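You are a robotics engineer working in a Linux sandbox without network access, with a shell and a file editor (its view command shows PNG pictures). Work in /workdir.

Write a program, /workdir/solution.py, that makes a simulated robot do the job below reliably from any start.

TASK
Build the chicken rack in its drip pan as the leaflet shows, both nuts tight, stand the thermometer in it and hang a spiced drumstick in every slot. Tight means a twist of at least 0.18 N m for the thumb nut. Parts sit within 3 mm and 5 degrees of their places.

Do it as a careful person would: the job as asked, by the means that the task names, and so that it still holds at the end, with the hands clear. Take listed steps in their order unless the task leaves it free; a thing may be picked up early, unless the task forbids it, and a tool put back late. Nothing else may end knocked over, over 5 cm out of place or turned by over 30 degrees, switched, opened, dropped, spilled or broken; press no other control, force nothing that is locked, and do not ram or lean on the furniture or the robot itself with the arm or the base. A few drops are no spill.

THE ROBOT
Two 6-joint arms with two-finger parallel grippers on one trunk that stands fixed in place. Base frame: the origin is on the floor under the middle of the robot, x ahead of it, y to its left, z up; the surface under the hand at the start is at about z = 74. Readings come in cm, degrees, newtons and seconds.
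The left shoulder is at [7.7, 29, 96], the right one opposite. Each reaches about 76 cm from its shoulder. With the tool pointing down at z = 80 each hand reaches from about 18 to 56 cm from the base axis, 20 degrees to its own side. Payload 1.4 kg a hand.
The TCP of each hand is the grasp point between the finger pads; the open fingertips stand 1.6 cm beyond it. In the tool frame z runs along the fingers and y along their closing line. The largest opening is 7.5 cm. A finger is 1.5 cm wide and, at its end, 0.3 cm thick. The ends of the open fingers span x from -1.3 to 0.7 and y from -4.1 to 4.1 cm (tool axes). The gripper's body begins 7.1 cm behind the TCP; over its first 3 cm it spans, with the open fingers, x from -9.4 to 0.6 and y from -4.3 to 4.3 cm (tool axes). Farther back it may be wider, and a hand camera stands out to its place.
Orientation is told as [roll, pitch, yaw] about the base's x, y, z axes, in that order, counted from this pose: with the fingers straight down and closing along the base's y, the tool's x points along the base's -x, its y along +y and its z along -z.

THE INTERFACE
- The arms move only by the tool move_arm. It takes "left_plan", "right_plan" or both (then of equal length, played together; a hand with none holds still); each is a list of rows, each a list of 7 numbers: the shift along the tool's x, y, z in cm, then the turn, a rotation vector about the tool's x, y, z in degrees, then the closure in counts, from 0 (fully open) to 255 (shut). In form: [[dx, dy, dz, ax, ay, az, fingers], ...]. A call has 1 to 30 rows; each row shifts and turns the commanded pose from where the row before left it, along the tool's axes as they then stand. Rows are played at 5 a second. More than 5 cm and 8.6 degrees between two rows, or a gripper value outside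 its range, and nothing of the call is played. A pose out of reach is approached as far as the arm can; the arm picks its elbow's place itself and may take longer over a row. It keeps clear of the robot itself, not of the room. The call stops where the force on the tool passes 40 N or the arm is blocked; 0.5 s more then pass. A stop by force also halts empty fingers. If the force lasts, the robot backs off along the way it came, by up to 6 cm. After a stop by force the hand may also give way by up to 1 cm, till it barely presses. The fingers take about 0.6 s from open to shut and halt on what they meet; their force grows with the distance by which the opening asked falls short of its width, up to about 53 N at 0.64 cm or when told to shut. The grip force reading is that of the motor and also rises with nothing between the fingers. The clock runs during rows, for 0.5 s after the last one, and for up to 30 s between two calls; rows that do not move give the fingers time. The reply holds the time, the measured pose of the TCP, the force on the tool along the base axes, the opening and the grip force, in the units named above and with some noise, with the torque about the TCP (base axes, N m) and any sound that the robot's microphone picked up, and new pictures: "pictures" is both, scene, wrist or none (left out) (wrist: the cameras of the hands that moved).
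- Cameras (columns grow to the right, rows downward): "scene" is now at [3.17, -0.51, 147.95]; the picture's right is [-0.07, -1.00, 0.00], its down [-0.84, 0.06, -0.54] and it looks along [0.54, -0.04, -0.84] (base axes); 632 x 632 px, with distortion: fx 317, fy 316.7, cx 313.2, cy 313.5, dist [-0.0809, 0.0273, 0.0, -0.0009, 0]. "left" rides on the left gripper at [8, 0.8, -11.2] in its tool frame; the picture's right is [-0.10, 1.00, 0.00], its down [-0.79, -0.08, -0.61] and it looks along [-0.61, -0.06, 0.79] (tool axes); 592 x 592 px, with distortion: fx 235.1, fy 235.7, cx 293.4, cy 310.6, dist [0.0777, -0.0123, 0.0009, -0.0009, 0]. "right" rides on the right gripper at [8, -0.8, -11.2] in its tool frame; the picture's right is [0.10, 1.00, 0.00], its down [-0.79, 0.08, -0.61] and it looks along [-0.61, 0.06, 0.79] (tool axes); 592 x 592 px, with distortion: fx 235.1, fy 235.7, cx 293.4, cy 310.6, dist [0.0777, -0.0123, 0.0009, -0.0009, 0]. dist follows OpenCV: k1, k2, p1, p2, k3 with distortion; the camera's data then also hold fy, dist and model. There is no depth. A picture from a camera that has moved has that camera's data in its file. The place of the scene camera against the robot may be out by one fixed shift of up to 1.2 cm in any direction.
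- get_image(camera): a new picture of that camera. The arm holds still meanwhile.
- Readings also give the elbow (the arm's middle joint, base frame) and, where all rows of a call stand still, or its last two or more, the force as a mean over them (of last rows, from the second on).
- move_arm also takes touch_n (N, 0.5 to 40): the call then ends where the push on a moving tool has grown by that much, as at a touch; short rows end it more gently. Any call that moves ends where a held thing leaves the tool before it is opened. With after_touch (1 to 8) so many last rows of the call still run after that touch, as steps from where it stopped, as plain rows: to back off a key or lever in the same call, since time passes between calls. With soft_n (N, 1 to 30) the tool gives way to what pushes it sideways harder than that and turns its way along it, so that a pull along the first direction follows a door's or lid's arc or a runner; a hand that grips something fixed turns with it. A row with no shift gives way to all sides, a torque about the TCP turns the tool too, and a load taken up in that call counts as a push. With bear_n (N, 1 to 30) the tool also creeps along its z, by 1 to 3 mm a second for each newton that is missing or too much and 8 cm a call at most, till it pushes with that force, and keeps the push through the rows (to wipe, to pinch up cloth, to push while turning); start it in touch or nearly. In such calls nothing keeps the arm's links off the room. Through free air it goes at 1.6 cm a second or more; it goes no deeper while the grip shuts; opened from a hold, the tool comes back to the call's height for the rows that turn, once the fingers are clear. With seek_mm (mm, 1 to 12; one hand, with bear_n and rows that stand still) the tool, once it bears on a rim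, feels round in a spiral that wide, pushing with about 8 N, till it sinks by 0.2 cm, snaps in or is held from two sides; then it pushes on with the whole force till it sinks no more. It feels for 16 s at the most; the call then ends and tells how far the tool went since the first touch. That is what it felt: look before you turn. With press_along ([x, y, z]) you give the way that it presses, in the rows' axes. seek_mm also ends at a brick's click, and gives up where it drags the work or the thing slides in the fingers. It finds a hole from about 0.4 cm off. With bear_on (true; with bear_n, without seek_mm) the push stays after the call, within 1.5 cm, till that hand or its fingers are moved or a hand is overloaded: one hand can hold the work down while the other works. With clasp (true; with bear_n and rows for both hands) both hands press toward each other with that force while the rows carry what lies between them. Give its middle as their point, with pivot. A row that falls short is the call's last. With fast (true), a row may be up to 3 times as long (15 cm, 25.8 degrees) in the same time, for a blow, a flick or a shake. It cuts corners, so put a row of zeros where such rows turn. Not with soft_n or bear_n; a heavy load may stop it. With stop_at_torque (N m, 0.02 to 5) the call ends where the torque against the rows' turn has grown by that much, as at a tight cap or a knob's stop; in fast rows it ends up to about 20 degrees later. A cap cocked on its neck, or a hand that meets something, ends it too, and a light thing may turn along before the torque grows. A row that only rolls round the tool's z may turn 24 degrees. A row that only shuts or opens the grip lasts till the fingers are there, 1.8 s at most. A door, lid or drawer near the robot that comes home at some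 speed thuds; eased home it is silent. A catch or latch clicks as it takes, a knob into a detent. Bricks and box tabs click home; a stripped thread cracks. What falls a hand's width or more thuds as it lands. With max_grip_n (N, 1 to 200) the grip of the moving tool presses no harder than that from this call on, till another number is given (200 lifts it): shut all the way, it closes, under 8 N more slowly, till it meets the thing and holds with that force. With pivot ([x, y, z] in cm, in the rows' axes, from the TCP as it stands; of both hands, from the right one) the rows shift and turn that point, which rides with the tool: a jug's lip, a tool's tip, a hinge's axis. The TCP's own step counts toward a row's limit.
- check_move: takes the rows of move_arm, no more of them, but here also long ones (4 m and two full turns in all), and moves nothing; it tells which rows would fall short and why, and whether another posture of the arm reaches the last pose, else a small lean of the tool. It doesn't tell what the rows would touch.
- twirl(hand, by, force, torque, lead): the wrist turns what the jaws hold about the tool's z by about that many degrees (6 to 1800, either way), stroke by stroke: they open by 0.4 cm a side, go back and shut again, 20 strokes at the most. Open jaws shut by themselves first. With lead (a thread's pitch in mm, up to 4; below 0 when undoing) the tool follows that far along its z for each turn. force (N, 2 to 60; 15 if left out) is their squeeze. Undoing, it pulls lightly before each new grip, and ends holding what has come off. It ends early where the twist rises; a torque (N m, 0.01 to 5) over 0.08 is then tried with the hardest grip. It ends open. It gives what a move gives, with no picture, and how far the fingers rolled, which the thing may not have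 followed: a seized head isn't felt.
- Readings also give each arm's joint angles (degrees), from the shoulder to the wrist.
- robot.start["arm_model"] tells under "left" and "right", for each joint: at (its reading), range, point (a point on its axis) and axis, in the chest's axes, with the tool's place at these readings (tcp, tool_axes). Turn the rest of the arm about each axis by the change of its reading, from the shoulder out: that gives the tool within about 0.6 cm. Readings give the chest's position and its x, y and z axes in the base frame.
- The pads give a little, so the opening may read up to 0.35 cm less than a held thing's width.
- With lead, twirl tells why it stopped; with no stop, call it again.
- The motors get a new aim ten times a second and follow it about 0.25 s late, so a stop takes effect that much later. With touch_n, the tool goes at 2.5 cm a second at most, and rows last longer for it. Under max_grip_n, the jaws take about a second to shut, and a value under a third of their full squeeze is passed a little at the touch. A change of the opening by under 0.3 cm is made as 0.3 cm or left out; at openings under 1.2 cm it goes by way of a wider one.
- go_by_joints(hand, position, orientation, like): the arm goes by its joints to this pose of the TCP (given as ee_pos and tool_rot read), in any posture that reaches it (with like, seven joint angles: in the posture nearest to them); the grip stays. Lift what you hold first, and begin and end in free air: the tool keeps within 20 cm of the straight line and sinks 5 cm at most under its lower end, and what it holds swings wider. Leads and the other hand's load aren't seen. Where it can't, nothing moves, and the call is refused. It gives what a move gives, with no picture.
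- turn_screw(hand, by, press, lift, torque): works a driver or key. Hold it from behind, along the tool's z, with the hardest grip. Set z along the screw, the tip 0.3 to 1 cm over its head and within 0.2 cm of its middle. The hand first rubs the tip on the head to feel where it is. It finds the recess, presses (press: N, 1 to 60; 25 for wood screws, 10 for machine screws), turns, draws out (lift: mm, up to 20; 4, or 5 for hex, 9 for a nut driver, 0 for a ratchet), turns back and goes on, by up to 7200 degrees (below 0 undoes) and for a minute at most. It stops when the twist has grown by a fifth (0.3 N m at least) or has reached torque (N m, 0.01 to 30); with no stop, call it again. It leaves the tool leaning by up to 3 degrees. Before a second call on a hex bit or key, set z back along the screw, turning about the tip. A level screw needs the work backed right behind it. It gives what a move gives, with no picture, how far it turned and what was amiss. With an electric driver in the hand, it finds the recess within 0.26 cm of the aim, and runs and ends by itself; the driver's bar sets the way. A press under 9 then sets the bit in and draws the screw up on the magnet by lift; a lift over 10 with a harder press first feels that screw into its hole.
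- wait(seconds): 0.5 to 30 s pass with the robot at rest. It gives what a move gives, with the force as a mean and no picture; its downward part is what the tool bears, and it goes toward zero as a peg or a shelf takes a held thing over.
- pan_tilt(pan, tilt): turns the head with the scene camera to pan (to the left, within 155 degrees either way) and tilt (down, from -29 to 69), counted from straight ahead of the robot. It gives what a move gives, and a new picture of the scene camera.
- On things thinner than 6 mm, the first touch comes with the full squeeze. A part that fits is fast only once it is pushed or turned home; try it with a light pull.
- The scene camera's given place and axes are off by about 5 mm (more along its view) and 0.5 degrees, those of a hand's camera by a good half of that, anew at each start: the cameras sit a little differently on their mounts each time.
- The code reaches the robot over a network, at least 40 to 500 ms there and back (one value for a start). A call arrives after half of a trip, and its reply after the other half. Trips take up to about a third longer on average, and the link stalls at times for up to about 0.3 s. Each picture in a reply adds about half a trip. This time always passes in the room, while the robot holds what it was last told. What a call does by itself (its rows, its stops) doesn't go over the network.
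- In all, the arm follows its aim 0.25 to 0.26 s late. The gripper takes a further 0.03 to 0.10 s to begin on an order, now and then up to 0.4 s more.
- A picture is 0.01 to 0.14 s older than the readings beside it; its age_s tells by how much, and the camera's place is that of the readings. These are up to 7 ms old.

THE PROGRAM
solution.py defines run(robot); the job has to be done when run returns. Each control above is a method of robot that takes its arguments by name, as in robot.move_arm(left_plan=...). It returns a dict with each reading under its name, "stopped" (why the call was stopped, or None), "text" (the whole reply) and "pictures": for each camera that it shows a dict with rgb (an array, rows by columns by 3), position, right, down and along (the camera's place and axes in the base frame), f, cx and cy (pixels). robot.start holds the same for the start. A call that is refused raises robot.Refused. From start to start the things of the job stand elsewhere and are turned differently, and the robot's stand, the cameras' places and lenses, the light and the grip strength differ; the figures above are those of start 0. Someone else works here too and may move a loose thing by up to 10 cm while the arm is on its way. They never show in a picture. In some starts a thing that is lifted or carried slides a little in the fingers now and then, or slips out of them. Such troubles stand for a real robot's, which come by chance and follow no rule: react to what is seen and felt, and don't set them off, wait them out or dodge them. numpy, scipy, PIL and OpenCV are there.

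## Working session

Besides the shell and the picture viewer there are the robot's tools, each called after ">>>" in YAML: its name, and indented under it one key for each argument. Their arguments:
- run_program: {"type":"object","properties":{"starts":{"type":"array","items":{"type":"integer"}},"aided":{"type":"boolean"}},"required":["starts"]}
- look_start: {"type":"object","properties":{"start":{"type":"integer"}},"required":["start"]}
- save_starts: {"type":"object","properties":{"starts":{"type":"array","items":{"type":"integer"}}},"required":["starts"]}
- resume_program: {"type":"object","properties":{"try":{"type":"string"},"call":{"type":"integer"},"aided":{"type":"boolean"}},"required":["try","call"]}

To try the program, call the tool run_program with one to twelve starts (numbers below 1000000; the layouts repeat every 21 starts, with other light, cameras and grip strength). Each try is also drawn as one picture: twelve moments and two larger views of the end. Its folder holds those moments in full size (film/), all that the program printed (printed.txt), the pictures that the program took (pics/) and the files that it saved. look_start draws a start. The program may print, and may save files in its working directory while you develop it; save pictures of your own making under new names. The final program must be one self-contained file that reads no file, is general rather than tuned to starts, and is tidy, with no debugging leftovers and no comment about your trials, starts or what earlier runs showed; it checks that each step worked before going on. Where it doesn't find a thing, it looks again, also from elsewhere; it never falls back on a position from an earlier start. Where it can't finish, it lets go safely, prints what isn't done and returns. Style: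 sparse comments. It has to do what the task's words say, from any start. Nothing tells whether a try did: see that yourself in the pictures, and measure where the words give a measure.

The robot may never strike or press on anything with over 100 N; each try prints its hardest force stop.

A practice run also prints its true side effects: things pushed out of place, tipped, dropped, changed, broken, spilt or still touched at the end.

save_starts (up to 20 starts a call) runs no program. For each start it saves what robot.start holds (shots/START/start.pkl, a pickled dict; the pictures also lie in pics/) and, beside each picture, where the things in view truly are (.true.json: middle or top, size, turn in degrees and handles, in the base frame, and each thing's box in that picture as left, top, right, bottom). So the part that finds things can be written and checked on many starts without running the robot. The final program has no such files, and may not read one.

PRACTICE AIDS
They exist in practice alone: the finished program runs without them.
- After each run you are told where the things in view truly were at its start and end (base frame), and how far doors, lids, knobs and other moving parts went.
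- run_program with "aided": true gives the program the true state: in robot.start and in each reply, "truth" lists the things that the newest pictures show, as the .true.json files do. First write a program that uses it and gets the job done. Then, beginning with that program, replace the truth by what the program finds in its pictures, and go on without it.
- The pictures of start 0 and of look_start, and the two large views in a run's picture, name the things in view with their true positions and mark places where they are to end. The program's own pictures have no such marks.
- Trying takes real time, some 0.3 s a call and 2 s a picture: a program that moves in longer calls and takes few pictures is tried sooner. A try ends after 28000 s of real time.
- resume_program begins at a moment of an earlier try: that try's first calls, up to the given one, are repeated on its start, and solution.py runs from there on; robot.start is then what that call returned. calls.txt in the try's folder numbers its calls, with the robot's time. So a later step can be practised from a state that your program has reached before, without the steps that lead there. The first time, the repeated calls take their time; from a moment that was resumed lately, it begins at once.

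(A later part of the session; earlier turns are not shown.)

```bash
    R = B @ Rx(s * (q[4] - 90)) @ Rz(s * q[5]) @ DOWN
    p1 = shoulder(hand)
    p2 = p1 + 2 * A[:, 0]
    p3 = p2 + UPPER * A @ Ry(q[1])[:, 2]
    p4 = p3 + FORE * A @ Ry(q[1] + q[2] - BEND)[:, 2]
    p5 = p4 - WRIST * B[:, 2]
    axes = np.array([-s * Z, A[:, 1], A[:, 1], A[:, 1], s * B[:, 0], -s * R[:, 2]])
    return pose(p5 + R @ TCP, R), np.array([p1, p2, p3, p4, p5, p5]), axes


def forward(hand, q):
    return chain(hand, q)[0]


def inverse(hand, T, strict=True):
    s = SIDE[hand]
    w = T[:3, 3] - T[:3, :3] @ TCP - shoulder(hand)
    M = Rz(-heading(w)) @ T[:3, :3] @ DOWN
    a = math.atan2(M[0, 2], M[2, 2])
    r, z = math.hypot(w[0], w[1]) - 2 + WRIST * math.sin(a), w[2] + WRIST * math.cos(a)
    k = (r * r + z * z - UPPER ** 2 - FORE ** 2) / (2 * UPPER * FORE)
    e = math.acos(max(-1, min(1, k)))
    q2 = math.degrees(math.atan2(r, z) - math.atan2(FORE * math.sin(e), UPPER + FORE * math.cos(e)))
    q3 = math.degrees(e) + BEND
    q = np.array([-s * heading(w), q2, q3, math.degrees(a) + 180 - q2 - q3,
                  90 - s * math.degrees(math.asin(max(-1, min(1, M[1, 2])))),
                  s * math.degrees(math.atan2(M[1, 0], M[1, 1]))])
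    return None if strict and spare(q) < 0 else q


def spare(q):
    return min((q - LIMITS[:, 0]).min(), (LIMITS[:, 1] - q).min())


def jacobian(hand, q, point):
    """Shift of a point on the tool and turn of the tool, in base axes, for a degree of each joint."""
    _, points, axes = chain(hand, q)
    return np.r_[np.radians(np.cross(axes, point - points)).T, axes.T]


def weight_torque(hand, q, load=0.0):
    """What gravity does to each joint, in N m."""
    T, points, axes = chain(hand, q)
    masses = [(1, 1.4, (points[1] + points[2]) / 2), (2, 0.9, (points[2] + points[3]) / 2), (3, 0.45, points[4]),
              (4, 0.4, points[4]), (5, 0.6, apply(T, [-4.3, 0, -9])), (5, load, T[:3, 3])]
    torque = np.zeros(6)
    for last, mass, at in masses:
        arm = at - points[:last + 1]
        torque[:last + 1] += 0.0981 * mass * (arm[:, 0] * axes[:last + 1, 1] - arm[:, 1] * axes[:last + 1, 0])
    return torque


@functools.lru_cache(maxsize=None)
def gripper_shape(width):
    s = Shape(0.25)
    for a in (1, -1):
        def at(x, y, z):
            return np.array([x, a * (y + width / 2), z])
        s.edge(at(0.567, 0.277, TIP), at(0.615, 0.736, -1.12), a * Y, X, DARK, FACE)
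        s.edge(at(0.615, 0.736, -1.12), at(0.648, 2.32, -5), a * Y, X, DARK, FACE)
        s.edge(at(-0.6, -0.03, TIP), at(-5.23, 0.22, -3.72), -a * Y, X, DARK, FACE)
        s.edge(at(0.567, -0.03, TIP), at(0.567, 0.277, TIP), Z, X, DARK, FACE)
        s.solid([at(x, y, TIP) for x in (-0.6, 0.57) for y in (0, 0.28)]
                + [at(x, y, -6) for x in (-7.4, 0.65) for y in (0.3, 2.8)])
        for x, y, z, r in [(0.35, 0.15, 1.35, 0.25), (-0.45, 0.15, 1.35, 0.25), (0.3, 0.25, 0.5, 0.3),
                           (-1.2, 0.25, 0.5, 0.3), (0.25, 0.35, -0.5, 0.35), (-2, 0.35, -0.5, 0.4),
                           (0.1, 0.6, -1.7, 0.5), (-3, 0.6, -1.8, 0.55), (-1.4, 0.6, -1.8, 0.55),
                           (-0.2, 1, -3.2, 0.8), (-4, 1, -3.3, 0.9), (-0.6, 1.5, -5.2, 1.3), (-3, 1.5, -5.2, 1.3),
                           (-5.6, 1.5, -5.2, 1.3), (-8, 1.4, -6.8, 1.4)]:
            s.beads(at(x, y, z), at(x, y, z), 1, r)
    half = max(4.3, width / 2 + 2.8)
    s.block(-9.4, 0.65, -half, half, -7.2, -5.4)
    s.block(-9.4, 0.4, -4.5, 4.5, -8.7, -7.1)
    s.solid([p + [-4.4, 0, z] for p in 3.1 * circle(10) for z in (-8.5, -20)])
    for x in (-1, -4.4, -7.8):
        s.beads((x, -3, -7.3), (x, 3, -7.3), 3, 1.7)
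    s.beads((-4.4, 0, -11), (-4.4, 0, -17), 3, 3.3)
    s.beads((0, 0, -12.1), (6, 0, -12.1), 4, 1.1)
    s.beads((8.7, 0, -12.1), (8.7, 0, -12.1), 1, 2.2)
    return s


def arm_balls(hand, points, axes):
    t = np.array([[0.2], [0.4], [0.6], [0.8], [1.0]])
    out = SIDE[hand] * axes[4]
    centres = np.r_[points[1] + t * (points[2] - points[1]), points[2] + t * (points[3] - points[2]),
                    [points[4] + 5.5 * out, (points[3] + points[4]) / 2 + 3 * out]]
    return np.c_[centres, [4, 4, 4, 4.5, 6.5, 7.5, 6.5, 5.5, 4.5, 4.3, 4, 3.5]]

E
cat > src/e_vision.py <<'E'

# ---------------------------------------------------------------- pictures

def camera_pose(picture):
    u, _, vt = np.linalg.svd(np.c_[picture['right'], picture['down'], picture['along']])
    return pose(picture['position'], u @ vt)


def ramp(v, low, high):
    return np.clip((v - low) / (high - low), 0, 1)


class View:
    def __init__(self, camera, picture):
        self.camera = camera
        self.told = camera_pose(picture)
        self.f = np.array([picture['f'], picture.get('fy', picture['f'])])
        self.centre = np.array([picture['cx'], picture['cy']])
        self.dist = np.asarray(picture.get('dist', np.zeros(5)), float)
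        rgb = np.asarray(picture['rgb'], np.float32)
        self.size = np.array(rgb.shape[1::-1])
        few = rgb[::4, ::4].reshape(-1, 3)
        pale = few[few.min(1) >= np.percentile(few.min(1), 88)]
        white = np.median(pale, axis=0) + 1
        self.rgb = cv2.GaussianBlur(rgb * (white.mean() / white) * min(200 / white.mean(), 1.8), (0, 0), 0.7)
        self.maps = {}

    def project(self, P):
        """From the camera's frame to pixels."""
        k1, k2, p1, p2 = self.dist[:4]
        z = np.maximum(P[..., 2], 0.5)
        x, y = np.clip(P[..., 0] / z, -1.6, 1.6), np.clip(P[..., 1] / z, -1.6, 1.6)
        r = x * x + y * y
        g = 1 + r * (k1 + r * k2) + 2 * (p1 * y + p2 * x)
        return np.stack([x * g + p2 * r, y * g + p1 * r], -1) * self.f + self.centre

    def slope(self, P):
        """Pixels, and how they follow each point's shift."""
        uv = self.project(P)
        return uv, np.stack([self.project(P + 1e-3 * e) - uv for e in (X, Y, Z)], -1) * 1e3

    def inside(self, P, margin=3):
        uv = self.project(P)
        return (P[..., 2] > 2) & (uv >= margin).all(-1) & (uv < self.size - 1 - margin).all(-1)

    def at(self, image, uv):
        ij = np.clip((uv + 0.5).astype(int), 0, self.size - 1)
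        return image[ij[..., 1], ij[..., 0]]

    def colour(self, name):
        """How far each pixel has that colour, from 0 to 1."""
        if name not in self.maps:
            r, g, b = np.log(self.rgb + 12).transpose(2, 0, 1)
            light = self.rgb.mean(2)
            grey = ramp(r - b, 0.5, 0.2)
            self.maps.update(grey=grey * ramp(light, 35, 75), white=grey * ramp(light, 80, 150),
                             black=ramp(r - b, 0.45, 0.2) * ramp(light, 95, 60),
                             orange=ramp(r - g, 0.38, 0.52) * ramp(self.rgb[..., 0], 70, 120),
                             yellow=ramp(g - b - 0.5 * (r - g), 0.3, 0.5) * ramp(r - g, 0.5, 0.38))
        return self.maps[name]

    def edge_field(self, blur):
        """Per pixel: the doubled direction of edges, and the ways in which light and redness grow."""
        if 'edges' not in self.maps:
            def soft(image, floor):
                g = np.dstack([cv2.Sobel(image, -1, 1, 0), cv2.Sobel(image, -1, 0, 1)]) / 8
                size = np.hypot(g[..., 0], g[..., 1])
                return g / (cv2.dilate(size, np.ones((3, 3))) + floor)[..., None]
            logs = np.log(self.rgb + 20)
            light = soft(logs @ np.float32([0.2, 0.3, 0.5]), 0.06)
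            red = soft(cv2.GaussianBlur(logs[..., 0] - logs[..., 1], (0, 0), 0.8), 0.04)
            x, y = light[..., 0], light[..., 1]
            self.maps['edges'] = np.dstack([x * x - y * y, 2 * x * y, light * np.hypot(x, y)[..., None], red])
        if blur not in self.maps:
            self.maps[blur] = cv2.GaussianBlur(self.maps['edges'], (0, 0), blur) * max(1.0, 0.9 * blur)
        return self.maps[blur]

    def find_edges(self, uv, normal, look, reach):
        """The likeliest edge along each outward normal: its offset in pixels, and how clear it is."""
        far = math.ceil(reach.max()) + 1.5
        s = np.arange(-far, far + 0.1, 0.5)
        line = uv[:, None] + s[:, None] * normal[:, None]
        along = (normal[:, ::-1] * [1.3, -1.3])[:, None]
        profile = sum(cv2.remap(self.rgb, (line + k * along).astype(np.float32), None, cv2.INTER_LINEAR,
                                borderMode=cv2.BORDER_REPLICATE) for k in (-1, 0, 1)) / 3
        step = profile[:, 2:] - profile[:, :-2]
        logs = np.log(profile + 12)
        ratio = logs[:, 2:] - logs[:, :-2]
        size, level = np.linalg.norm(step, axis=2) / 1.73, profile[:, 1:-1].mean(2)
        lighter, look, s = step.sum(2) > 0, look[:, None], s[2:-2]
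        suits = np.select([look == DARK, look == BRIGHT, look == ORANGE, look == METAL],
                          [lighter * (0.15 + 0.85 * ramp(level - 2 * size, 110, 50)), ~lighter,
                           ramp(ratio[..., 1] - ratio[..., 0], 0.005, 0.04),
                           0.25 + 0.75 * ramp(ratio[..., 0] - ratio[..., 2], -0.03, 0.03)], 1.0)
        clear = (suits * size / (level + 60))[:, 1:-1] / 0.03
        peak = (size[:, 1:-1] >= size[:, 2:]) & (size[:, 1:-1] > size[:, :-2]) & (abs(s) <= reach[:, None])
        score = peak * clear ** 2 / (1 + clear) ** 1.5 * np.exp(-(s / reach[:, None]) ** 2)
        i, rows = score.argmax(1), np.arange(len(uv))
        a, b, c = size[rows, i], size[rows, i + 1], size[rows, i + 2]
        offset = s[i] + 0.25 * np.clip((a - c) / (a - 2 * b + c - 1e-6), -1, 1)
        return offset, peak[rows, i] * ramp(clear[rows, i], 0.25, 1.2)


def field_weights(normal, look):
    """What to multiply the edge field with, for edges of that look and outward normal."""
    x, y = normal.T
    light = np.select([look == DARK, look == BRIGHT, look == METAL], [0.7, -0.7, -0.3])[:, None]
    red = -1.0 * (look == ORANGE)[:, None]
    return np.c_[np.c_[x * x - y * y, 2 * x * y] * (1 - abs(light) - abs(red)), normal * light, normal * red]

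E
cat > src/f_world.py <<'E'

# ---------------------------------------------------------------- what is known of the room

OFFSET_SD = np.array([1.0, 1.0, 1.0, 1.5, 1.5, 1.5])
PLAY_SD = np.array([0.25, 0.15, 0.15, 0.25, 0.3, 0.3])
SAG, SAG_SD = np.array([0, 0.05, 0.08, 0.3, 0.3, 0]), np.array([0, 0.05, 0.08, 0.3, 0.3, 0])
MOUNT_SD = np.array([0.2, 0.2, 0.35, 0.25, 0.25, 0.25])
HEAD_SD = np.array([0.6, 0.6, 0.9, 0.5, 0.5, 0.5])
MASS = {'upright': 0.15, 'brace': 0.1, 'rail': 0.25, 'drumstick': 0.08, 'thermometer': 0.03, 'nut': 0.01}


def twist(x):
    return pose(x[:3], turn(x[3:]))


def twist_of(T):
    return np.r_[T[:3, 3], turn_of(T)]


def adjoint(T):
    A = np.zeros((6, 6))
    A[:3, :3] = A[3:, 3:] = T[:3, :3]
    A[:3, 3:] = np.radians(np.cross(T[:3, 3], T[:3, :3].T).T)
    return A


def lying(shift, spin):
    return np.array([shift, shift, 0.02, 0.05, 0.05, spin])


class Thing:
    def __init__(self, kind, slot):
        self.kind, self.shape, self.slot = kind, SHAPES[kind], slot
        self.local = np.eye(4)
        self.parent = None
        self.known = False
        self.done = False


class Match:
    """The edge points of one thing in one picture."""

    def __init__(self, thing, shape, points, relative, J):
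        self.thing, self.shape, self.points, self.relative, self.J = thing, shape, points, relative, J
        self.share = 0.0

    def linearise(self, view, x):
        M = self.relative @ twist(x)
        P = apply(M, self.points[:, :3])
        self.uv, D = view.slope(P)
        D = D @ M[:3, :3]
        piece = np.einsum('nij,nj->ni', D, self.points[:, 3:6])
        normal = unit(piece[:, ::-1] * [1, -1])
        outward = np.einsum('nij,nj->ni', D, self.points[:, 6:9])
        self.normal = normal * np.where((normal * outward).sum(1) < 0, -1, 1)[:, None]
        self.length = np.minimum(np.linalg.norm(piece, axis=1) / 4, 1)
        self.flow = np.concatenate([D, np.radians(np.cross(self.points[:, None, :3], D))], 2)
        self.A = np.einsum('ni,nij->nj', self.normal, self.flow)
        self.noise = np.hypot(0.6, self.shape.rough * view.f[0] / P[:, 2])

    def spread(self, cov):
        return np.sqrt(np.maximum(np.einsum('ni,ij,nj->n', self.A, cov, self.A), 0))

    def measure(self, view, reach):
        """Normal equations for the pose; a common outward bias of the edges is left free."""
        reach = np.maximum(reach, 2.5 * self.noise)
        offset, clear = view.find_edges(self.uv, self.normal, self.points[:, 9], reach)
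        scale = np.maximum(self.noise, reach / 3)
        weight = self.length * clear / (1 + (offset / scale / 1.5) ** 2) ** 2 / (1.3 * scale) ** 2
        self.good = (abs(offset) < 1.8 * self.noise) & (clear > 0.2)
        self.share = self.length @ self.good / self.length.sum()
        A = np.c_[self.A, 0.4 * self.noise]
        H, g = A.T @ (weight[:, None] * A), A.T @ (weight * offset)
        k = H[:6, 6] / (H[6, 6] + 1)
        return H[:6, :6] - np.outer(k, H[6, :6]), g[:6] - k * g[6]


class World:
    """One Kalman filter over the errors of the arms and cameras and the poses of all things."""

    def __init__(self, start):
        self.size = 0
        self.rng = np.random.default_rng(0)
        self.slots = {(h, part): self.reserve() for h in HANDS for part in ('offset', 'play', 'sag', 'mount')}
        self.slots['head'] = self.reserve()
        counts = {'upright': 2, 'nut': 2, 'board': 2, 'drumstick': 2 * len(SLOTS)}
        self.things = [Thing(kind, self.reserve()) for kind in SHAPES for _ in range(counts.get(kind, 1))]
        self.x = np.zeros(self.size)
        sd = np.zeros(self.size)
        sd[self.slots['head']] = HEAD_SD
        self.q, self.told, self.width, self.mount = {}, {}, {}, {}
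        for h in HANDS:
            self.x[self.slots[h, 'sag']] = SAG
            for part, values in (('offset', OFFSET_SD), ('play', PLAY_SD), ('sag', SAG_SD), ('mount', MOUNT_SD)):
                sd[self.slots[h, part]] = values
        self.P = np.diag(sd ** 2)
        self.read(start)
        self.head = camera_pose(start['pictures']['scene'])
        for h in HANDS:
            self.mount[h] = inv(self.told[h]) @ camera_pose(start['pictures'][h])

    def reserve(self):
        self.size += 6
        return slice(self.size - 6, self.size)

    def all(self, kind):
        return [t for t in self.things if t.kind == kind]

    def one(self, kind):
        return self.all(kind)[0]

    def held(self, hand):
        return next((t for t in self.things if t.known and t.parent == hand), None)

    def read(self, reply):
        for h in HANDS:
            roll, pitch, yaw = reply[h + '_tool_rot']
            T = pose(reply[h + '_ee_pos'], Rz(yaw) @ Ry(pitch) @ Rx(roll) @ DOWN)
            q = np.delete(np.array(reply[h + '_joint angles'], float), 2)
            F, trust = forward(h, q), np.array([4, 4, 4, 1, 1, 1])
            J = jacobian(h, q, F[:3, 3]) * trust[:, None]
            miss = np.r_[T[:3, 3] - F[:3, 3], turn_of(T[:3, :3] @ F[:3, :3].T)] * trust
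            q += np.linalg.solve(J.T @ J + np.eye(6), J.T @ miss)
            if h in self.q:
                moved = np.maximum(abs(q - self.q[h]) - 0.06, 0)
                self.shake(h, moved / 1.5 + moved.max() / 10)
            self.q[h], self.told[h], self.width[h] = q, T, float(reply[h + '_width'])

    def shake(self, hand, amount):
        keep, i = np.exp(-amount * np.ones(6)), self.slots[hand, 'play']
        self.x[i] *= keep
        self.P[i] *= keep[:, None]
        self.P[:, i] *= keep
        self.P[i, i] += np.diag((1 - keep ** 2) * PLAY_SD ** 2)

    def torque(self, hand, q):
        load = self.held(hand)
        return weight_torque(hand, q, MASS[load.kind] if load else 0.0)

    def joint_error(self, hand, q):
        offset, play, sag = (self.x[self.slots[hand, part]] for part in ('offset', 'play', 'sag'))
        return offset + play + sag * self.torque(hand, q)

    def joints(self, hand):
        return self.q[hand] + self.joint_error(hand, self.q[hand])

    def frame(self, what):
        """The pose of a thing, a hand or the room, and how it hangs on the state."""
        if isinstance(what, Thing):
            return self.attached(self.frame(what.parent), what.local, what.slot)
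        J = np.zeros((6, self.size))
        if what is None:
            return np.eye(4), J
        q = self.joints(what)
        T = forward(what, q)
        own = np.kron(np.eye(2), T[:3, :3].T) @ jacobian(what, q, T[:3, 3])
        J[:, self.slots[what, 'offset']] = J[:, self.slots[what, 'play']] = own
        J[:, self.slots[what, 'sag']] = own * self.torque(what, q)
        return T, J

    @staticmethod
    def attached(frame, local, slot):
        J = adjoint(inv(local)) @ frame[1]
        J[:, slot] += np.eye(6)
        return frame[0] @ local, J

    def camera(self, name):
        if name == 'scene':
            i = self.slots['head']
            return self.attached(self.frame(None), self.head @ twist(self.x[i]), i)
        i = self.slots[name, 'mount']
        return self.attached(self.frame(name), self.mount[name] @ twist(self.x[i]), i)

    def pose(self, what):
        if isinstance(what, Thing):
            return self.pose(what.parent) @ what.local
        return np.eye(4) if what is None else forward(what, self.joints(what))

    def relative(self, thing, to):
        (T, J), (B, K) = self.frame(thing), self.frame(to)
        return inv(B) @ T, J - adjoint(inv(T) @ B) @ K

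    def doubt(self, thing, to, point=(0, 0, 0)):
        """Standard deviations, in base axes, of where a point of the thing is against another frame."""
        J = self.pose(thing)[:3, :3] @ (adjoint(inv(pose(point))) @ self.relative(thing, to)[1])[:3]
        return np.sqrt(np.diag(J @ self.P @ J.T))

    def put(self, thing, T, sd, parent=None):
        thing.local, thing.parent, thing.known = inv(self.pose(parent)) @ T, parent, True
        self.P[thing.slot] = 0
        self.P[:, thing.slot] = 0
        self.loosen(thing, sd)

    def loosen(self, thing, sd, axes=np.eye(3), about=None):
        """Adds doubt along and about the given axes, which stand at the thing's origin or at a given point."""
        T = self.pose(thing)
        A = adjoint(inv(T) @ pose(T[:3, 3] if about is None else about, axes)) * np.asarray(sd, float)
        self.P[thing.slot, thing.slot] += A @ A.T

    def hand_over(self, thing, parent):
        local, J = self.relative(thing, parent)
        self.P[thing.slot] = J @ self.P
        self.P[:, thing.slot] = self.P @ J.T
        thing.local, thing.parent = local, parent

    def assume(self, thing, miss, sd):
        """Takes it as measured that miss(the thing's pose in its parent) is zero."""
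        r = np.asarray(miss(thing.local), float)
        J = np.zeros((len(r), self.size))
        J[:, thing.slot] = np.array([miss(thing.local @ twist(1e-3 * e)) - r for e in np.eye(6)]).T * 1e3
        K = self.P @ J.T @ np.linalg.inv(J @ self.P @ J.T + np.diag(np.square(sd)))
        self.correct(-K @ r, K @ J @ self.P)

    def correct(self, change, gained):
        self.P -= (gained + gained.T) / 2
        self.x += change
        for t in self.things:
            t.local = t.local @ twist(change[t.slot])

    def hidden(self, camera, eye, P, but=None):
        out = STAND.hides(eye, P)
        for t in self.things:
            if t.known and t is not but:
                B = inv(self.pose(t))
                out |= t.shape.hides(apply(B, eye), apply(B, P))
        for h in HANDS:
            T, points, axes = chain(h, self.joints(h))
            grow = 0.1 if h == camera else 0.4
            out |= gripper_shape(round(self.width[h], 1)).hides(apply(inv(T), eye), apply(inv(T), P), grow)
            if h != camera:
                balls, D = arm_balls(h, points, axes), P - eye
                t = np.clip((balls[:, :3] - eye) @ D.T / (D * D).sum(1), 0, 1)
                out |= (np.linalg.norm(eye + t[..., None] * D - balls[:, None, :3], axis=2) < balls[:, 3:]).any(0)
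        return out

    def matches(self, view, skip):
        C, K = self.camera(view.camera)
        found = []
        for t in self.things:
            if t.known and t not in skip and (t.kind != 'table' or view.camera == 'scene'):
                T, J = self.frame(t)
                M = inv(C) @ T
                E = t.shape.outline(inv(M)[:3, 3])
                E = E[view.inside(apply(M, E[:, :3]))]
                ends = view.project(apply(M, E[:, :3] + E[:, 3:6])) - view.project(apply(M, E[:, :3]))
                share = np.clip(np.linalg.norm(ends, axis=1) / 2.5, 1e-3, 1)
                E[:, 3:6] /= share[:, None]
                E = E[np.diff(np.floor(np.cumsum(share)), prepend=0) > 0]
                found.append(Match(t, t.shape, E, M, J - adjoint(inv(M)) @ K))
        if not found:
            return []
        hidden = self.hidden(view.camera, C[:3, 3], np.vstack([apply(C @ m.relative, m.points[:, :3]) for m in found]))
        for m, mask in zip(found, np.split(hidden, np.cumsum([len(m.points) for m in found]))):
            m.points = m.points[~mask]
        return [m for m in found if len(m.points) >= 8]

    def see_fingers(self, view):
        """Learns from the open fingers in the picture how a hand's camera sits on its mount."""
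        hand, i = view.camera, self.slots[view.camera, 'mount']
        mount, shape = self.mount[hand] @ twist(self.x[i]), gripper_shape(OPEN)
        J = np.zeros((6, self.size))
        J[:, i] = -adjoint(mount)
        match = Match(None, shape, np.c_[shape.edges[:, :9], shape.edges[:, 12]], inv(mount), J)
        self.fit(view, [match], 0.6)
        return match.share

    def see(self, view, skip=()):
        """Fits all known things to the picture; gives the share of each one's edges that was found."""
        matches = self.matches(view, skip)
        if matches:
            self.fit(view, matches, 0.4)
        return {m.thing: m.share for m in matches}

    def fit(self, view, matches, enough):
        J = np.vstack([m.J for m in matches])
        jitter = []
        for m in matches:
            P = m.points[:, :3]
            shift = 0.3 * m.shape.rough + 0.15 * norm(apply(m.relative, P.mean(0))) / view.f[0]
            A = adjoint(pose(P.mean(0))) * np.repeat([shift, math.degrees(shift / (norm(P.std(0)) + 0.5))], 3)
            jitter.append(A @ A.T)
        S = J @ self.P @ J.T + block_diag(*jitter)
        blocks = [slice(6 * k, 6 * k + 6) for k in range(len(matches))]
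        x, eye = np.zeros(len(S)), np.eye(len(S))

        def solve(x, reach, use):
            H, g = np.zeros_like(S), np.zeros(len(S))
            for m, i in zip(matches, blocks):
                m.linearise(view, x[i])
                own, pull = m.measure(view, np.full(len(m.points), reach))
                if use(m):
                    H[i, i], g[i] = own, pull + own @ x[i]
            cov = np.linalg.solve(eye + S @ H, S)
            return cov @ g, cov, H

        # First the errors that shift the whole picture, then those of single things.
        x = self.search(view, matches, blocks, x, S)
        own = {m: self.P[m.thing.slot, m.thing.slot] if m.thing else S for m in matches}
        firm = [m for m in matches if np.mean(m.spread(own[m])) < 3] or matches
        for reach in (6, 4, 3):
            x, cov, _ = solve(x, reach, lambda m: m in firm and (reach > 3 or m.share > 0.25))
        for m, i in zip(matches, blocks):
            if m not in firm:
                x = self.search(view, [m], [i], x, cov)
        for reach in (4, 3, 2.2):
            x, _, _ = solve(x, reach, lambda m: True)
        for reach in (2, 1.8):
            x, _, H = solve(x, reach, lambda m: m.share > enough)
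        if sum(m.length.sum() * (m.share - enough) for m in matches) > 0:
            G = self.P @ J.T
            self.correct(G @ np.linalg.solve(S, x), G @ np.linalg.solve(eye + H @ S, H) @ G.T)
        else:
            for m in matches:
                m.share = min(m.share, enough)

    def search(self, view, matches, blocks, start, cov):
        """A random search, narrowing round by round, for the likely errors that lay the edges on the picture's."""
        values, vectors = np.linalg.eigh((cov + cov.T) / 2)
        root = vectors * np.sqrt(np.maximum(values, 0))
        for m, i in zip(matches, blocks):
            m.linearise(view, start[i])
        flow = np.vstack([m.flow @ root[i] for m, i in zip(matches, blocks)])
        pick = self.rng.permutation(len(flow))[:350]
        uv, normal, length, look = (np.concatenate(v)[pick] for v in zip(
            *[(m.uv, m.normal, m.length, m.points[:, 9]) for m in matches]))
        _, sizes, ways = np.linalg.svd(np.einsum('ni,nij->nj', normal, flow[pick]), full_matrices=False)
        sizes = sizes[:8] / math.sqrt(len(pick))
        sizes = sizes[sizes > 0.6]
        if not len(sizes):
            return start
        ways = ways[:len(sizes)]
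        flow = (flow[pick] @ ways.T).reshape(-1, len(sizes))
        weights = (field_weights(normal, look) * (length / length.sum())[:, None]).astype(np.float32).ravel()
        best = np.zeros((1, len(sizes)))
        for blur, step in ((5, 99), (5, 6), (2.5, 4), (2.5, 2), (1.2, 1.5), (1.2, 0.7)):
            blur = min(blur, 5 if sizes[0] > 5 else 2.5 if sizes[0] > 2 else 1.2)
            steps = self.rng.normal(size=(400, len(sizes))) * np.minimum(1.2, step / sizes / math.sqrt(len(sizes)))
            tries = np.r_[best, best[self.rng.integers(len(best), size=400)] + steps]
            seen = view.at(view.edge_field(blur), uv + (tries @ flow.T).reshape(len(tries), -1, 2))
            score = seen.reshape(len(tries), -1) @ weights - 0.004 * (tries ** 2).sum(1)
            best = tries[np.argsort(-score)[:12]]
        return start + root @ ways.T @ best[0]

E
sed -i 's/^import math$/import functools\nimport math/; s/^from scipy.spatial import ConvexHull/from scipy.linalg import block_diag\nfrom scipy.spatial import ConvexHull/' src/a_geom.py
cat > v/lib.py <<'E'
import glob,pickle,json,sys,time,os
for f in sorted(glob.glob('/workdir/src/[a-z]_*.py')): exec(compile(open(f).read(),f,'exec'))
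np.set_printoptions(precision=2,suppress=True,linewidth=190)
KIND={'drip pan':'pan','rack upright':'upright','cross brace':'brace','slotted rail':'rail','oven thermometer':'thermometer','spiced drumstick':'drumstick','thumb nut':'nut'}
MID={'pan':1,'upright':8.2,'brace':0,'rail':1,'thermometer':0,'drumstick':0,'nut':.9}
def true_pose(t):
    k=KIND[t['name']]
    R=Rz(t['yaw'])@Rx(t['tilt']) if k in('drumstick','thermometer') else Rz(t['yaw']+90)
    return k,pose(np.array(t['centre'])-R[:,2]*MID[k],R)
def overlay(w,view,size=600,box=None,skip=()):
    ms=w.matches(view,skip); im=np.clip(view.rgb[...,::-1],0,255).astype(np.uint8)
    c,h=(view.size/2,view.size[0]/2) if box is None else (np.array(box[:2]),box[2])
    k=size/(2*h); M=np.array([[k,0,size/2-k*c[0]],[0,k,size/2-k*c[1]]]); im=cv2.warpAffine(im,M,(size,size),flags=cv2.INTER_CUBIC)
    for m in ms:
        m.linearise(view,np.zeros(6)); m.measure(view,np.full(len(m.points),2.))
        for p,g in zip(m.uv,m.good): cv2.circle(im,tuple(((M[:,:2]@p+M[:,2])*8).round().astype(int).tolist()),6,(0,255,0) if g else (255,0,255),-1,cv2.LINE_AA,3)
    return im if view.camera=='scene' else im[::-1,::-1].copy()
def sheet(ims,cols,out='/workdir/v/a.png'):
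    H=max(i.shape[0] for i in ims);W=max(i.shape[1] for i in ims)
    ims=[cv2.copyMakeBorder(i,0,H-i.shape[0],0,W-i.shape[1],0) for i in ims]
    while len(ims)%cols: ims.append(ims[0]*0)
    cv2.imwrite(out,np.vstack([np.hstack(ims[i:i+cols]) for i in range(0,len(ims),cols)]))
def load_pic(f):
    j=json.load(open(f[:-4]+'.json')); j['rgb']=cv2.imread(f)[...,::-1]; return j
E
cat > v/t1.py <<'E'
from lib import *
L=pickle.load(open('../runs/005_start18/log.pkl','rb'))
w=World(L[0])
for t in L[0]['truth']:
    k,T=true_pose(t); w.put(next(a for a in w.all(k) if not a.known),T,lying(.04,.3))
w.put(w.one('leaflet'),pose((59.96,-11.95,74),Rz(3.03)),lying(.3,.5)); w.put(w.one('block'),pose((50,-41,74)),lying(.1,.5))
w.put(w.all('board')[0],pose((40.4,-25.65,74),Rz(1)),lying(.3,.5)); w.put(w.all('board')[1],pose((38.4,18.4,74),Rz(-2.7)),lying(.3,.5)); w.put(w.one('table'),pose((53,-3,74)),lying(.5,.2))
for h in HANDS: print(w.see_fingers(View(h,L[0]['pictures'][h])),w.x[w.slots[h,'mount']])
ims=[]
for d in L[1:]+pickle.load(open('../runs/004_start18/log.pkl','rb'))[1:]+pickle.load(open('../runs/003_start18/log.pkl','rb'))[1:4]:
    w.read(d)
    if d['tag'].startswith('pic'):
        (c,p),=d['pictures'].items(); t0=time.time(); v=View(c,p); A=w.pose(c if c!='scene' else 'left'); sh=w.see(v); h=c if c!='scene' else 'left'; B=w.pose(h)
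        print(c[0],'%.2fs'%(time.time()-t0),'inn',B[:3,3]-A[:3,3],turn_of(B@inv(A)),'play',w.x[w.slots[h,'play']],' '.join('%s%d'%(t.kind[:2],s*10) for t,s in sh.items()))
        ims.append(overlay(w,v,500))
for h in HANDS:
    for k in('offset','sag','mount'): i=w.slots[h,k]; print(h,k,w.x[i],np.sqrt(np.diag(w.P))[i])
print([ (t.kind,t.local[:3,3]) for t in w.things if t.kind in('table','board','leaflet','block')])
sheet([ims[i] for i in(2,7,-1)],3)
E
cd v; python3 t1.py | cut -c1-200
```

```text
0.9443570562933586 [ 0.08  0.01 -0.06  0.05  0.05 -0.11]
0.9006810997086593 [-0.05  0.06  0.26 -0.05 -0.07 -0.04]
r 0.12s inn [-0.04  0.02 -0.09] [ 0.28  0.24 -0.13] play [-0.    0.    0.    0.   -0.01  0.01] le10
r 0.09s inn [-0.07 -0.01 -0.03] [ 0.09  0.16 -0.01] play [ 0.    0.    0.    0.01 -0.03  0.04] le8
r 0.18s inn [ 0.45 -0.49  0.59] [-0.13  0.04 -0.45] play [-0.33 -0.   -0.01  0.11  0.24 -0.07] pa9 ra9 th6 dr9 dr8 dr10 dr10 dr9 bo9 bo6 le9
r 0.17s inn [ 0.05 -0.61 -0.25] [-0.46 -0.06 -0.28] play [-0.41  0.07  0.16 -0.06  0.15 -0.28] pa8 ra7 th8 dr8 dr7 dr9 dr5 dr6 dr8 bo10 bo10 le7
r 0.19s inn [-0.08 -0.12 -0.12] [-0.19  0.01  0.14] play [-0.14  0.05  0.13 -0.12  0.08 -0.26] pa8 ra6 th8 dr7 dr7 dr10 dr6 dr5 dr6 dr8 bo10 bo10 bl10 le10
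r 0.13s inn [-0.02  0.12  0.16] [ 0.03 -0.14  0.02] play [ 0.1  -0.09 -0.07  0.1   0.02  0.06] pa9 dr9 bo10 bo4 le8
r 0.16s inn [ 0.23 -0.48 -0.12] [-0.37  0.15 -0.38] play [-0.6  -0.02  0.15  0.19  0.08 -0.29] pa9 br1 ra7 dr10 dr5 dr8 dr8 bo7 le10
r 0.17s inn [ 0.21  0.51 -0.16] [ 0.76 -0.25  0.41] play [ 0.51  0.11  0.02 -0.17 -0.51  0.48] up8 up8 th8 dr9 dr10 dr9 bo10 bl6 le10
r 0.14s inn [0.17 0.51 0.03] [ 0.68 -0.34  0.22] play [ 0.47 -0.03 -0.04  0.07 -0.56  0.6 ] up9 th8 dr10 dr8 bo10 bl8 le9
r 0.11s inn [0.12 0.52 0.07] [ 0.87 -0.16  0.14] play [ 0.34 -0.05 -0.03  0.07 -0.47  0.61] up7 th9 dr8 bo9 bl10 le10
r 0.09s inn [0.03 0.16 0.03] [ 0.49 -0.09 -0.22] play [ 0.08 -0.02 -0.01  0.02 -0.29  0.57] th9 dr8 bo9 le10
r 0.15s inn [ 0.27  0.45 -0.09] [ 0.79 -0.3   0.13] play [ 0.53  0.1   0.05  0.   -0.36  0.74] up9 up8 th8 dr8 dr7 bo9 bl8 le9
r 0.12s inn [ 0.16  0.17 -0.15] [ 0.54 -0.28 -0.07] play [ 0.13  0.1   0.05 -0.06 -0.4   0.44] up9 up8 th10 bl7
r 0.20s inn [0.23 0.16 0.1 ] [ 0.02 -0.28  0.25] play [ 0.35 -0.01 -0.22 -0.04  0.02  0.12] up8 up9 dr10 dr10 dr10 dr8 dr8 bo9 bl8 le8
r 0.17s inn [ 0.05 -0.09  0.13] [ 0.02 -0.18 -0.16] play [-0.13 -0.16 -0.05  0.06 -0.02  0.02] pa10 up8 th7 dr9 dr9 dr8 bo9 bl8 le10
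r 0.15s inn [0.08 0.13 0.11] [ 0.04 -0.17 -0.  ] play [ 0.13 -0.06 -0.09 -0.01  0.01  0.14] up7 th9 dr9 dr8 bo10 bl9 le10
r 0.11s inn [0.04 0.23 0.01] [ 0.14 -0.09  0.12] play [ 0.21  0.01 -0.02 -0.08 -0.07  0.16] th9 dr9 bo9 le8
r 0.08s inn [0.12 0.39 0.11] [ 0.33 -0.31  0.28] play [ 0.26 -0.03 -0.05 -0.18 -0.26  0.19] th6 le1
l 0.19s inn [ 0.26 -0.06  0.47] [-0.89 -1.77 -0.11] play [-0.02 -0.03  0.01 -0.02 -0.04 -0.02] pa8 br10 ra9 dr8 dr10 dr9 dr8 bo8 le9
l 0.15s inn [-0.02  0.06 -0.04] [ 0.02  0.02 -0.08] play [-0.05  0.01  0.03 -0.02 -0.03 -0.07] pa8 br10 ra9 dr8 dr10 dr9 bo10 le10
l 0.13s inn [-0.11  0.2  -0.11] [-0.01  0.16  0.14] play [-0.16  0.01  0.08 -0.01 -0.03 -0.05] br10 ra9 dr9 bo7 le10
l 0.10s inn [-0.12  0.09 -0.15] [-0.2   0.3  -0.03] play [-0.11  0.02  0.06  0.09 -0.16 -0.03] ra9
l 0.14s inn [ 0.02 -0.12 -0.11] [-0.14  0.03 -0.12] play [ 0.06  0.08  0.03 -0.08 -0.13  0.01] br10 ra9 dr10 dr9 bo5 le10
l 0.12s inn [ 0.03 -0.14 -0.06] [-0.22 -0.14 -0.04] play [ 0.08  0.05  0.03 -0.09 -0.2   0.08] br9 ra9 bo10
l 0.14s inn [-0.02  0.03 -0.04] [-0.05  0.04  0.02] play [-0.07  0.06 -0.01 -0.02 -0.06 -0.06] br10 ra9 dr10 dr8 bo10 le10
l 0.22s inn [-0.04  0.19  0.06] [0.38 0.01 0.29] play [-0.12 -0.09  0.    0.06  0.33  0.03] pa9 up9 br9 ra9 dr8 dr8 dr9 dr7 dr8 bo9 bo8 bl8
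l 0.20s inn [ 0.03 -0.01  0.04] [ 0.18 -0.02  0.08] play [ 0.1  -0.02 -0.08  0.13  0.24  0.1 ] pa9 br9 ra8 dr10 dr9 dr8 dr7 dr6 dr10 bo10 bo10 le7
l 0.17s inn [-0.01 -0.16  0.05] [ 0.12 -0.13 -0.21] play [ 0.29 -0.06 -0.02  0.02  0.2   0.02] pa8 br9 ra8 dr8 dr9 dr8 dr8 bo9 le9
l 0.22s inn [ 0.17 -0.12  0.14] [ 0.05 -0.5   0.05] play [ 0.24 -0.04 -0.09 -0.23  0.37  0.08] pa8 br9 ra9 th8 dr8 dr8 dr7 dr6 dr9 dr7 bo10 bo9 le7
l 0.18s inn [-0.03  0.   -0.06] [ 0.52 -0.14 -0.2 ] play [ 0.24  0.03  0.01  0.01  0.43 -0.05] pa8 up6 dr7 dr10 dr9 dr8 dr8 dr8 bo10 bo10 le9
r 0.07s inn [ 0.09 -0.27 -0.05] [-0.26  0.05 -0.33] play [-0.21  0.02  0.02  0.03  0.16 -0.15] le7
r 0.02s inn [0. 0. 0.] [0. 0. 0.] play [-0.  0.  0.  0.  0. -0.] 
r 0.02s inn [0. 0. 0.] [0. 0. 0.] play [-0.  0.  0.  0.  0. -0.] 
r 0.09s inn [ 0.13 -0.37 -0.06] [-0.19  0.07 -0.43] play [-0.28  0.03  0.02  0.03  0.16 -0.09] le10
r 0.19s inn [ 0.21 -0.32  0.15] [-0.47 -0.34 -0.17] play [-0.27 -0.11 -0.22  0.16  0.57 -0.12] pa9 up8 dr9 dr9 dr9 dr10 dr10 bo9 bo6 bl7 le9
r 0.20s inn [ 0.26 -0.39  0.  ] [-0.64 -0.07 -0.2 ] play [-0.47  0.11 -0.07  0.18  0.51 -0.29] pa9 up6 up8 dr8 dr6 dr8 dr4 dr9 bo7 bo9 le10
r 0.17s inn [ 0.27 -0.31  0.02] [-0.45 -0.14 -0.16] play [-0.53  0.08 -0.05  0.08  0.59 -0.38] pa9 up7 dr8 dr4 dr8 dr7 bo6 bo9 le10
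r 0.17s inn [ 0.08 -0.01  0.14] [-0.23 -0.24  0.15] play [ 0.07 -0.12 -0.12  0.1   0.29 -0.1 ] pa9 up9 dr7 dr8 dr9 dr9 dr9 bo10 le10
r 0.19s inn [ 0.31 -0.48 -0.11] [-0.57 -0.25 -0.3 ] play [-0.62 -0.02  0.25 -0.01  0.41 -0.49] pa9 br8 ra9 dr6 dr8 dr6 dr9 dr7 dr8 bo10 bo7 le10
r 0.16s inn [ 0.24  0.16 -0.06] [ 0.35 -0.6   0.23] play [ 0.26 -0.01  0.04 -0.46 -0.32  0.1 ] up8 up9 th8 dr10 dr10 dr10 bo8 bl8
r 0.12s inn [ 0.22  0.24 -0.14] [ 0.58 -0.44  0.29] play [ 0.33  0.03  0.11 -0.16 -0.62  0.32] up9 up9 th10 bl7
r 0.17s inn [ 0.21  0.36 -0.09] [ 0.74 -0.37  0.27] play [ 0.4   0.01  0.09  0.11 -0.57  0.5 ] up8 up8 th6 dr10 dr10 dr9 bo10 bl9 le9
r 0.15s inn [ 0.07  0.18 -0.08] [ 0.52 -0.21 -0.04] play [ 0.14  0.02  0.07  0.09 -0.57  0.49] up9 up8 th8 bo10 bl8 le9
r 0.09s inn [ 0.08  0.24 -0.06] [ 0.52 -0.17  0.04] play [ 0.15 -0.03  0.04  0.16 -0.36  0.45] up10 th8 bl10
r 0.11s inn [ 0.23  0.28 -0.1 ] [ 0.57 -0.66  0.15] play [ 0.17 -0.06  0.12  0.41 -0.5   0.34] up8 up8 th8 bl6
r 0.09s inn [ 0.11  0.01 -0.03] [-0.02 -0.56 -0.3 ] play [-0.1  -0.04  0.03 -0.14 -0.29  0.37] up9
r 0.08s inn [ 0.41 -0.03  0.1 ] [-0.18 -1.07  0.88] play [ 0.47 -0.11 -0.21 -0.22 -0.95  0.07] up7
r 0.09s inn [ 0.02  0.09 -0.06] [0.28 0.02 0.23] play [ 0.47 -0.1  -0.11  0.12 -0.62 -0.07] up7
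s 0.04s inn [0. 0. 0.] [0. 0. 0.] play [ 0.  0.  0.  0.  0. -0.] 
left offset [-0.38 -1.19  0.33 -0.79 -0.99 -0.49] [0.09 0.22 0.3  0.2  0.13 0.22]
left sag [0.   0.05 0.13 0.26 0.37 0.  ] [0.   0.02 0.07 0.23 0.29 0.  ]
left mount [ 0.08  0.02 -0.14 -0.09  0.03 -0.13] [0.05 0.04 0.04 0.11 0.15 0.15]
right offset [-0.56  0.58 -0.79  1.3  -0.98  0.35] [0.06 0.13 0.27 0.15 0.1  0.21]
right sag [ 0.   -0.02  0.06  0.34  0.3   0.  ] [0.   0.01 0.05 0.17 0.28 0.  ]
right mount [ 0.02  0.03  0.32 -0.13 -0.29 -0.16] [0.04 0.03 0.04 0.09 0.14 0.15]
[('board', array([ 39.74, -25.69,  74.01])), ('board', array([38.02, 18.48, 74.04])), ('block', array([ 49.92, -40.99,  73.99])), ('leaflet', array([ 59.99, -11.9 ,  74.02])), ('table', array([53., -3
```

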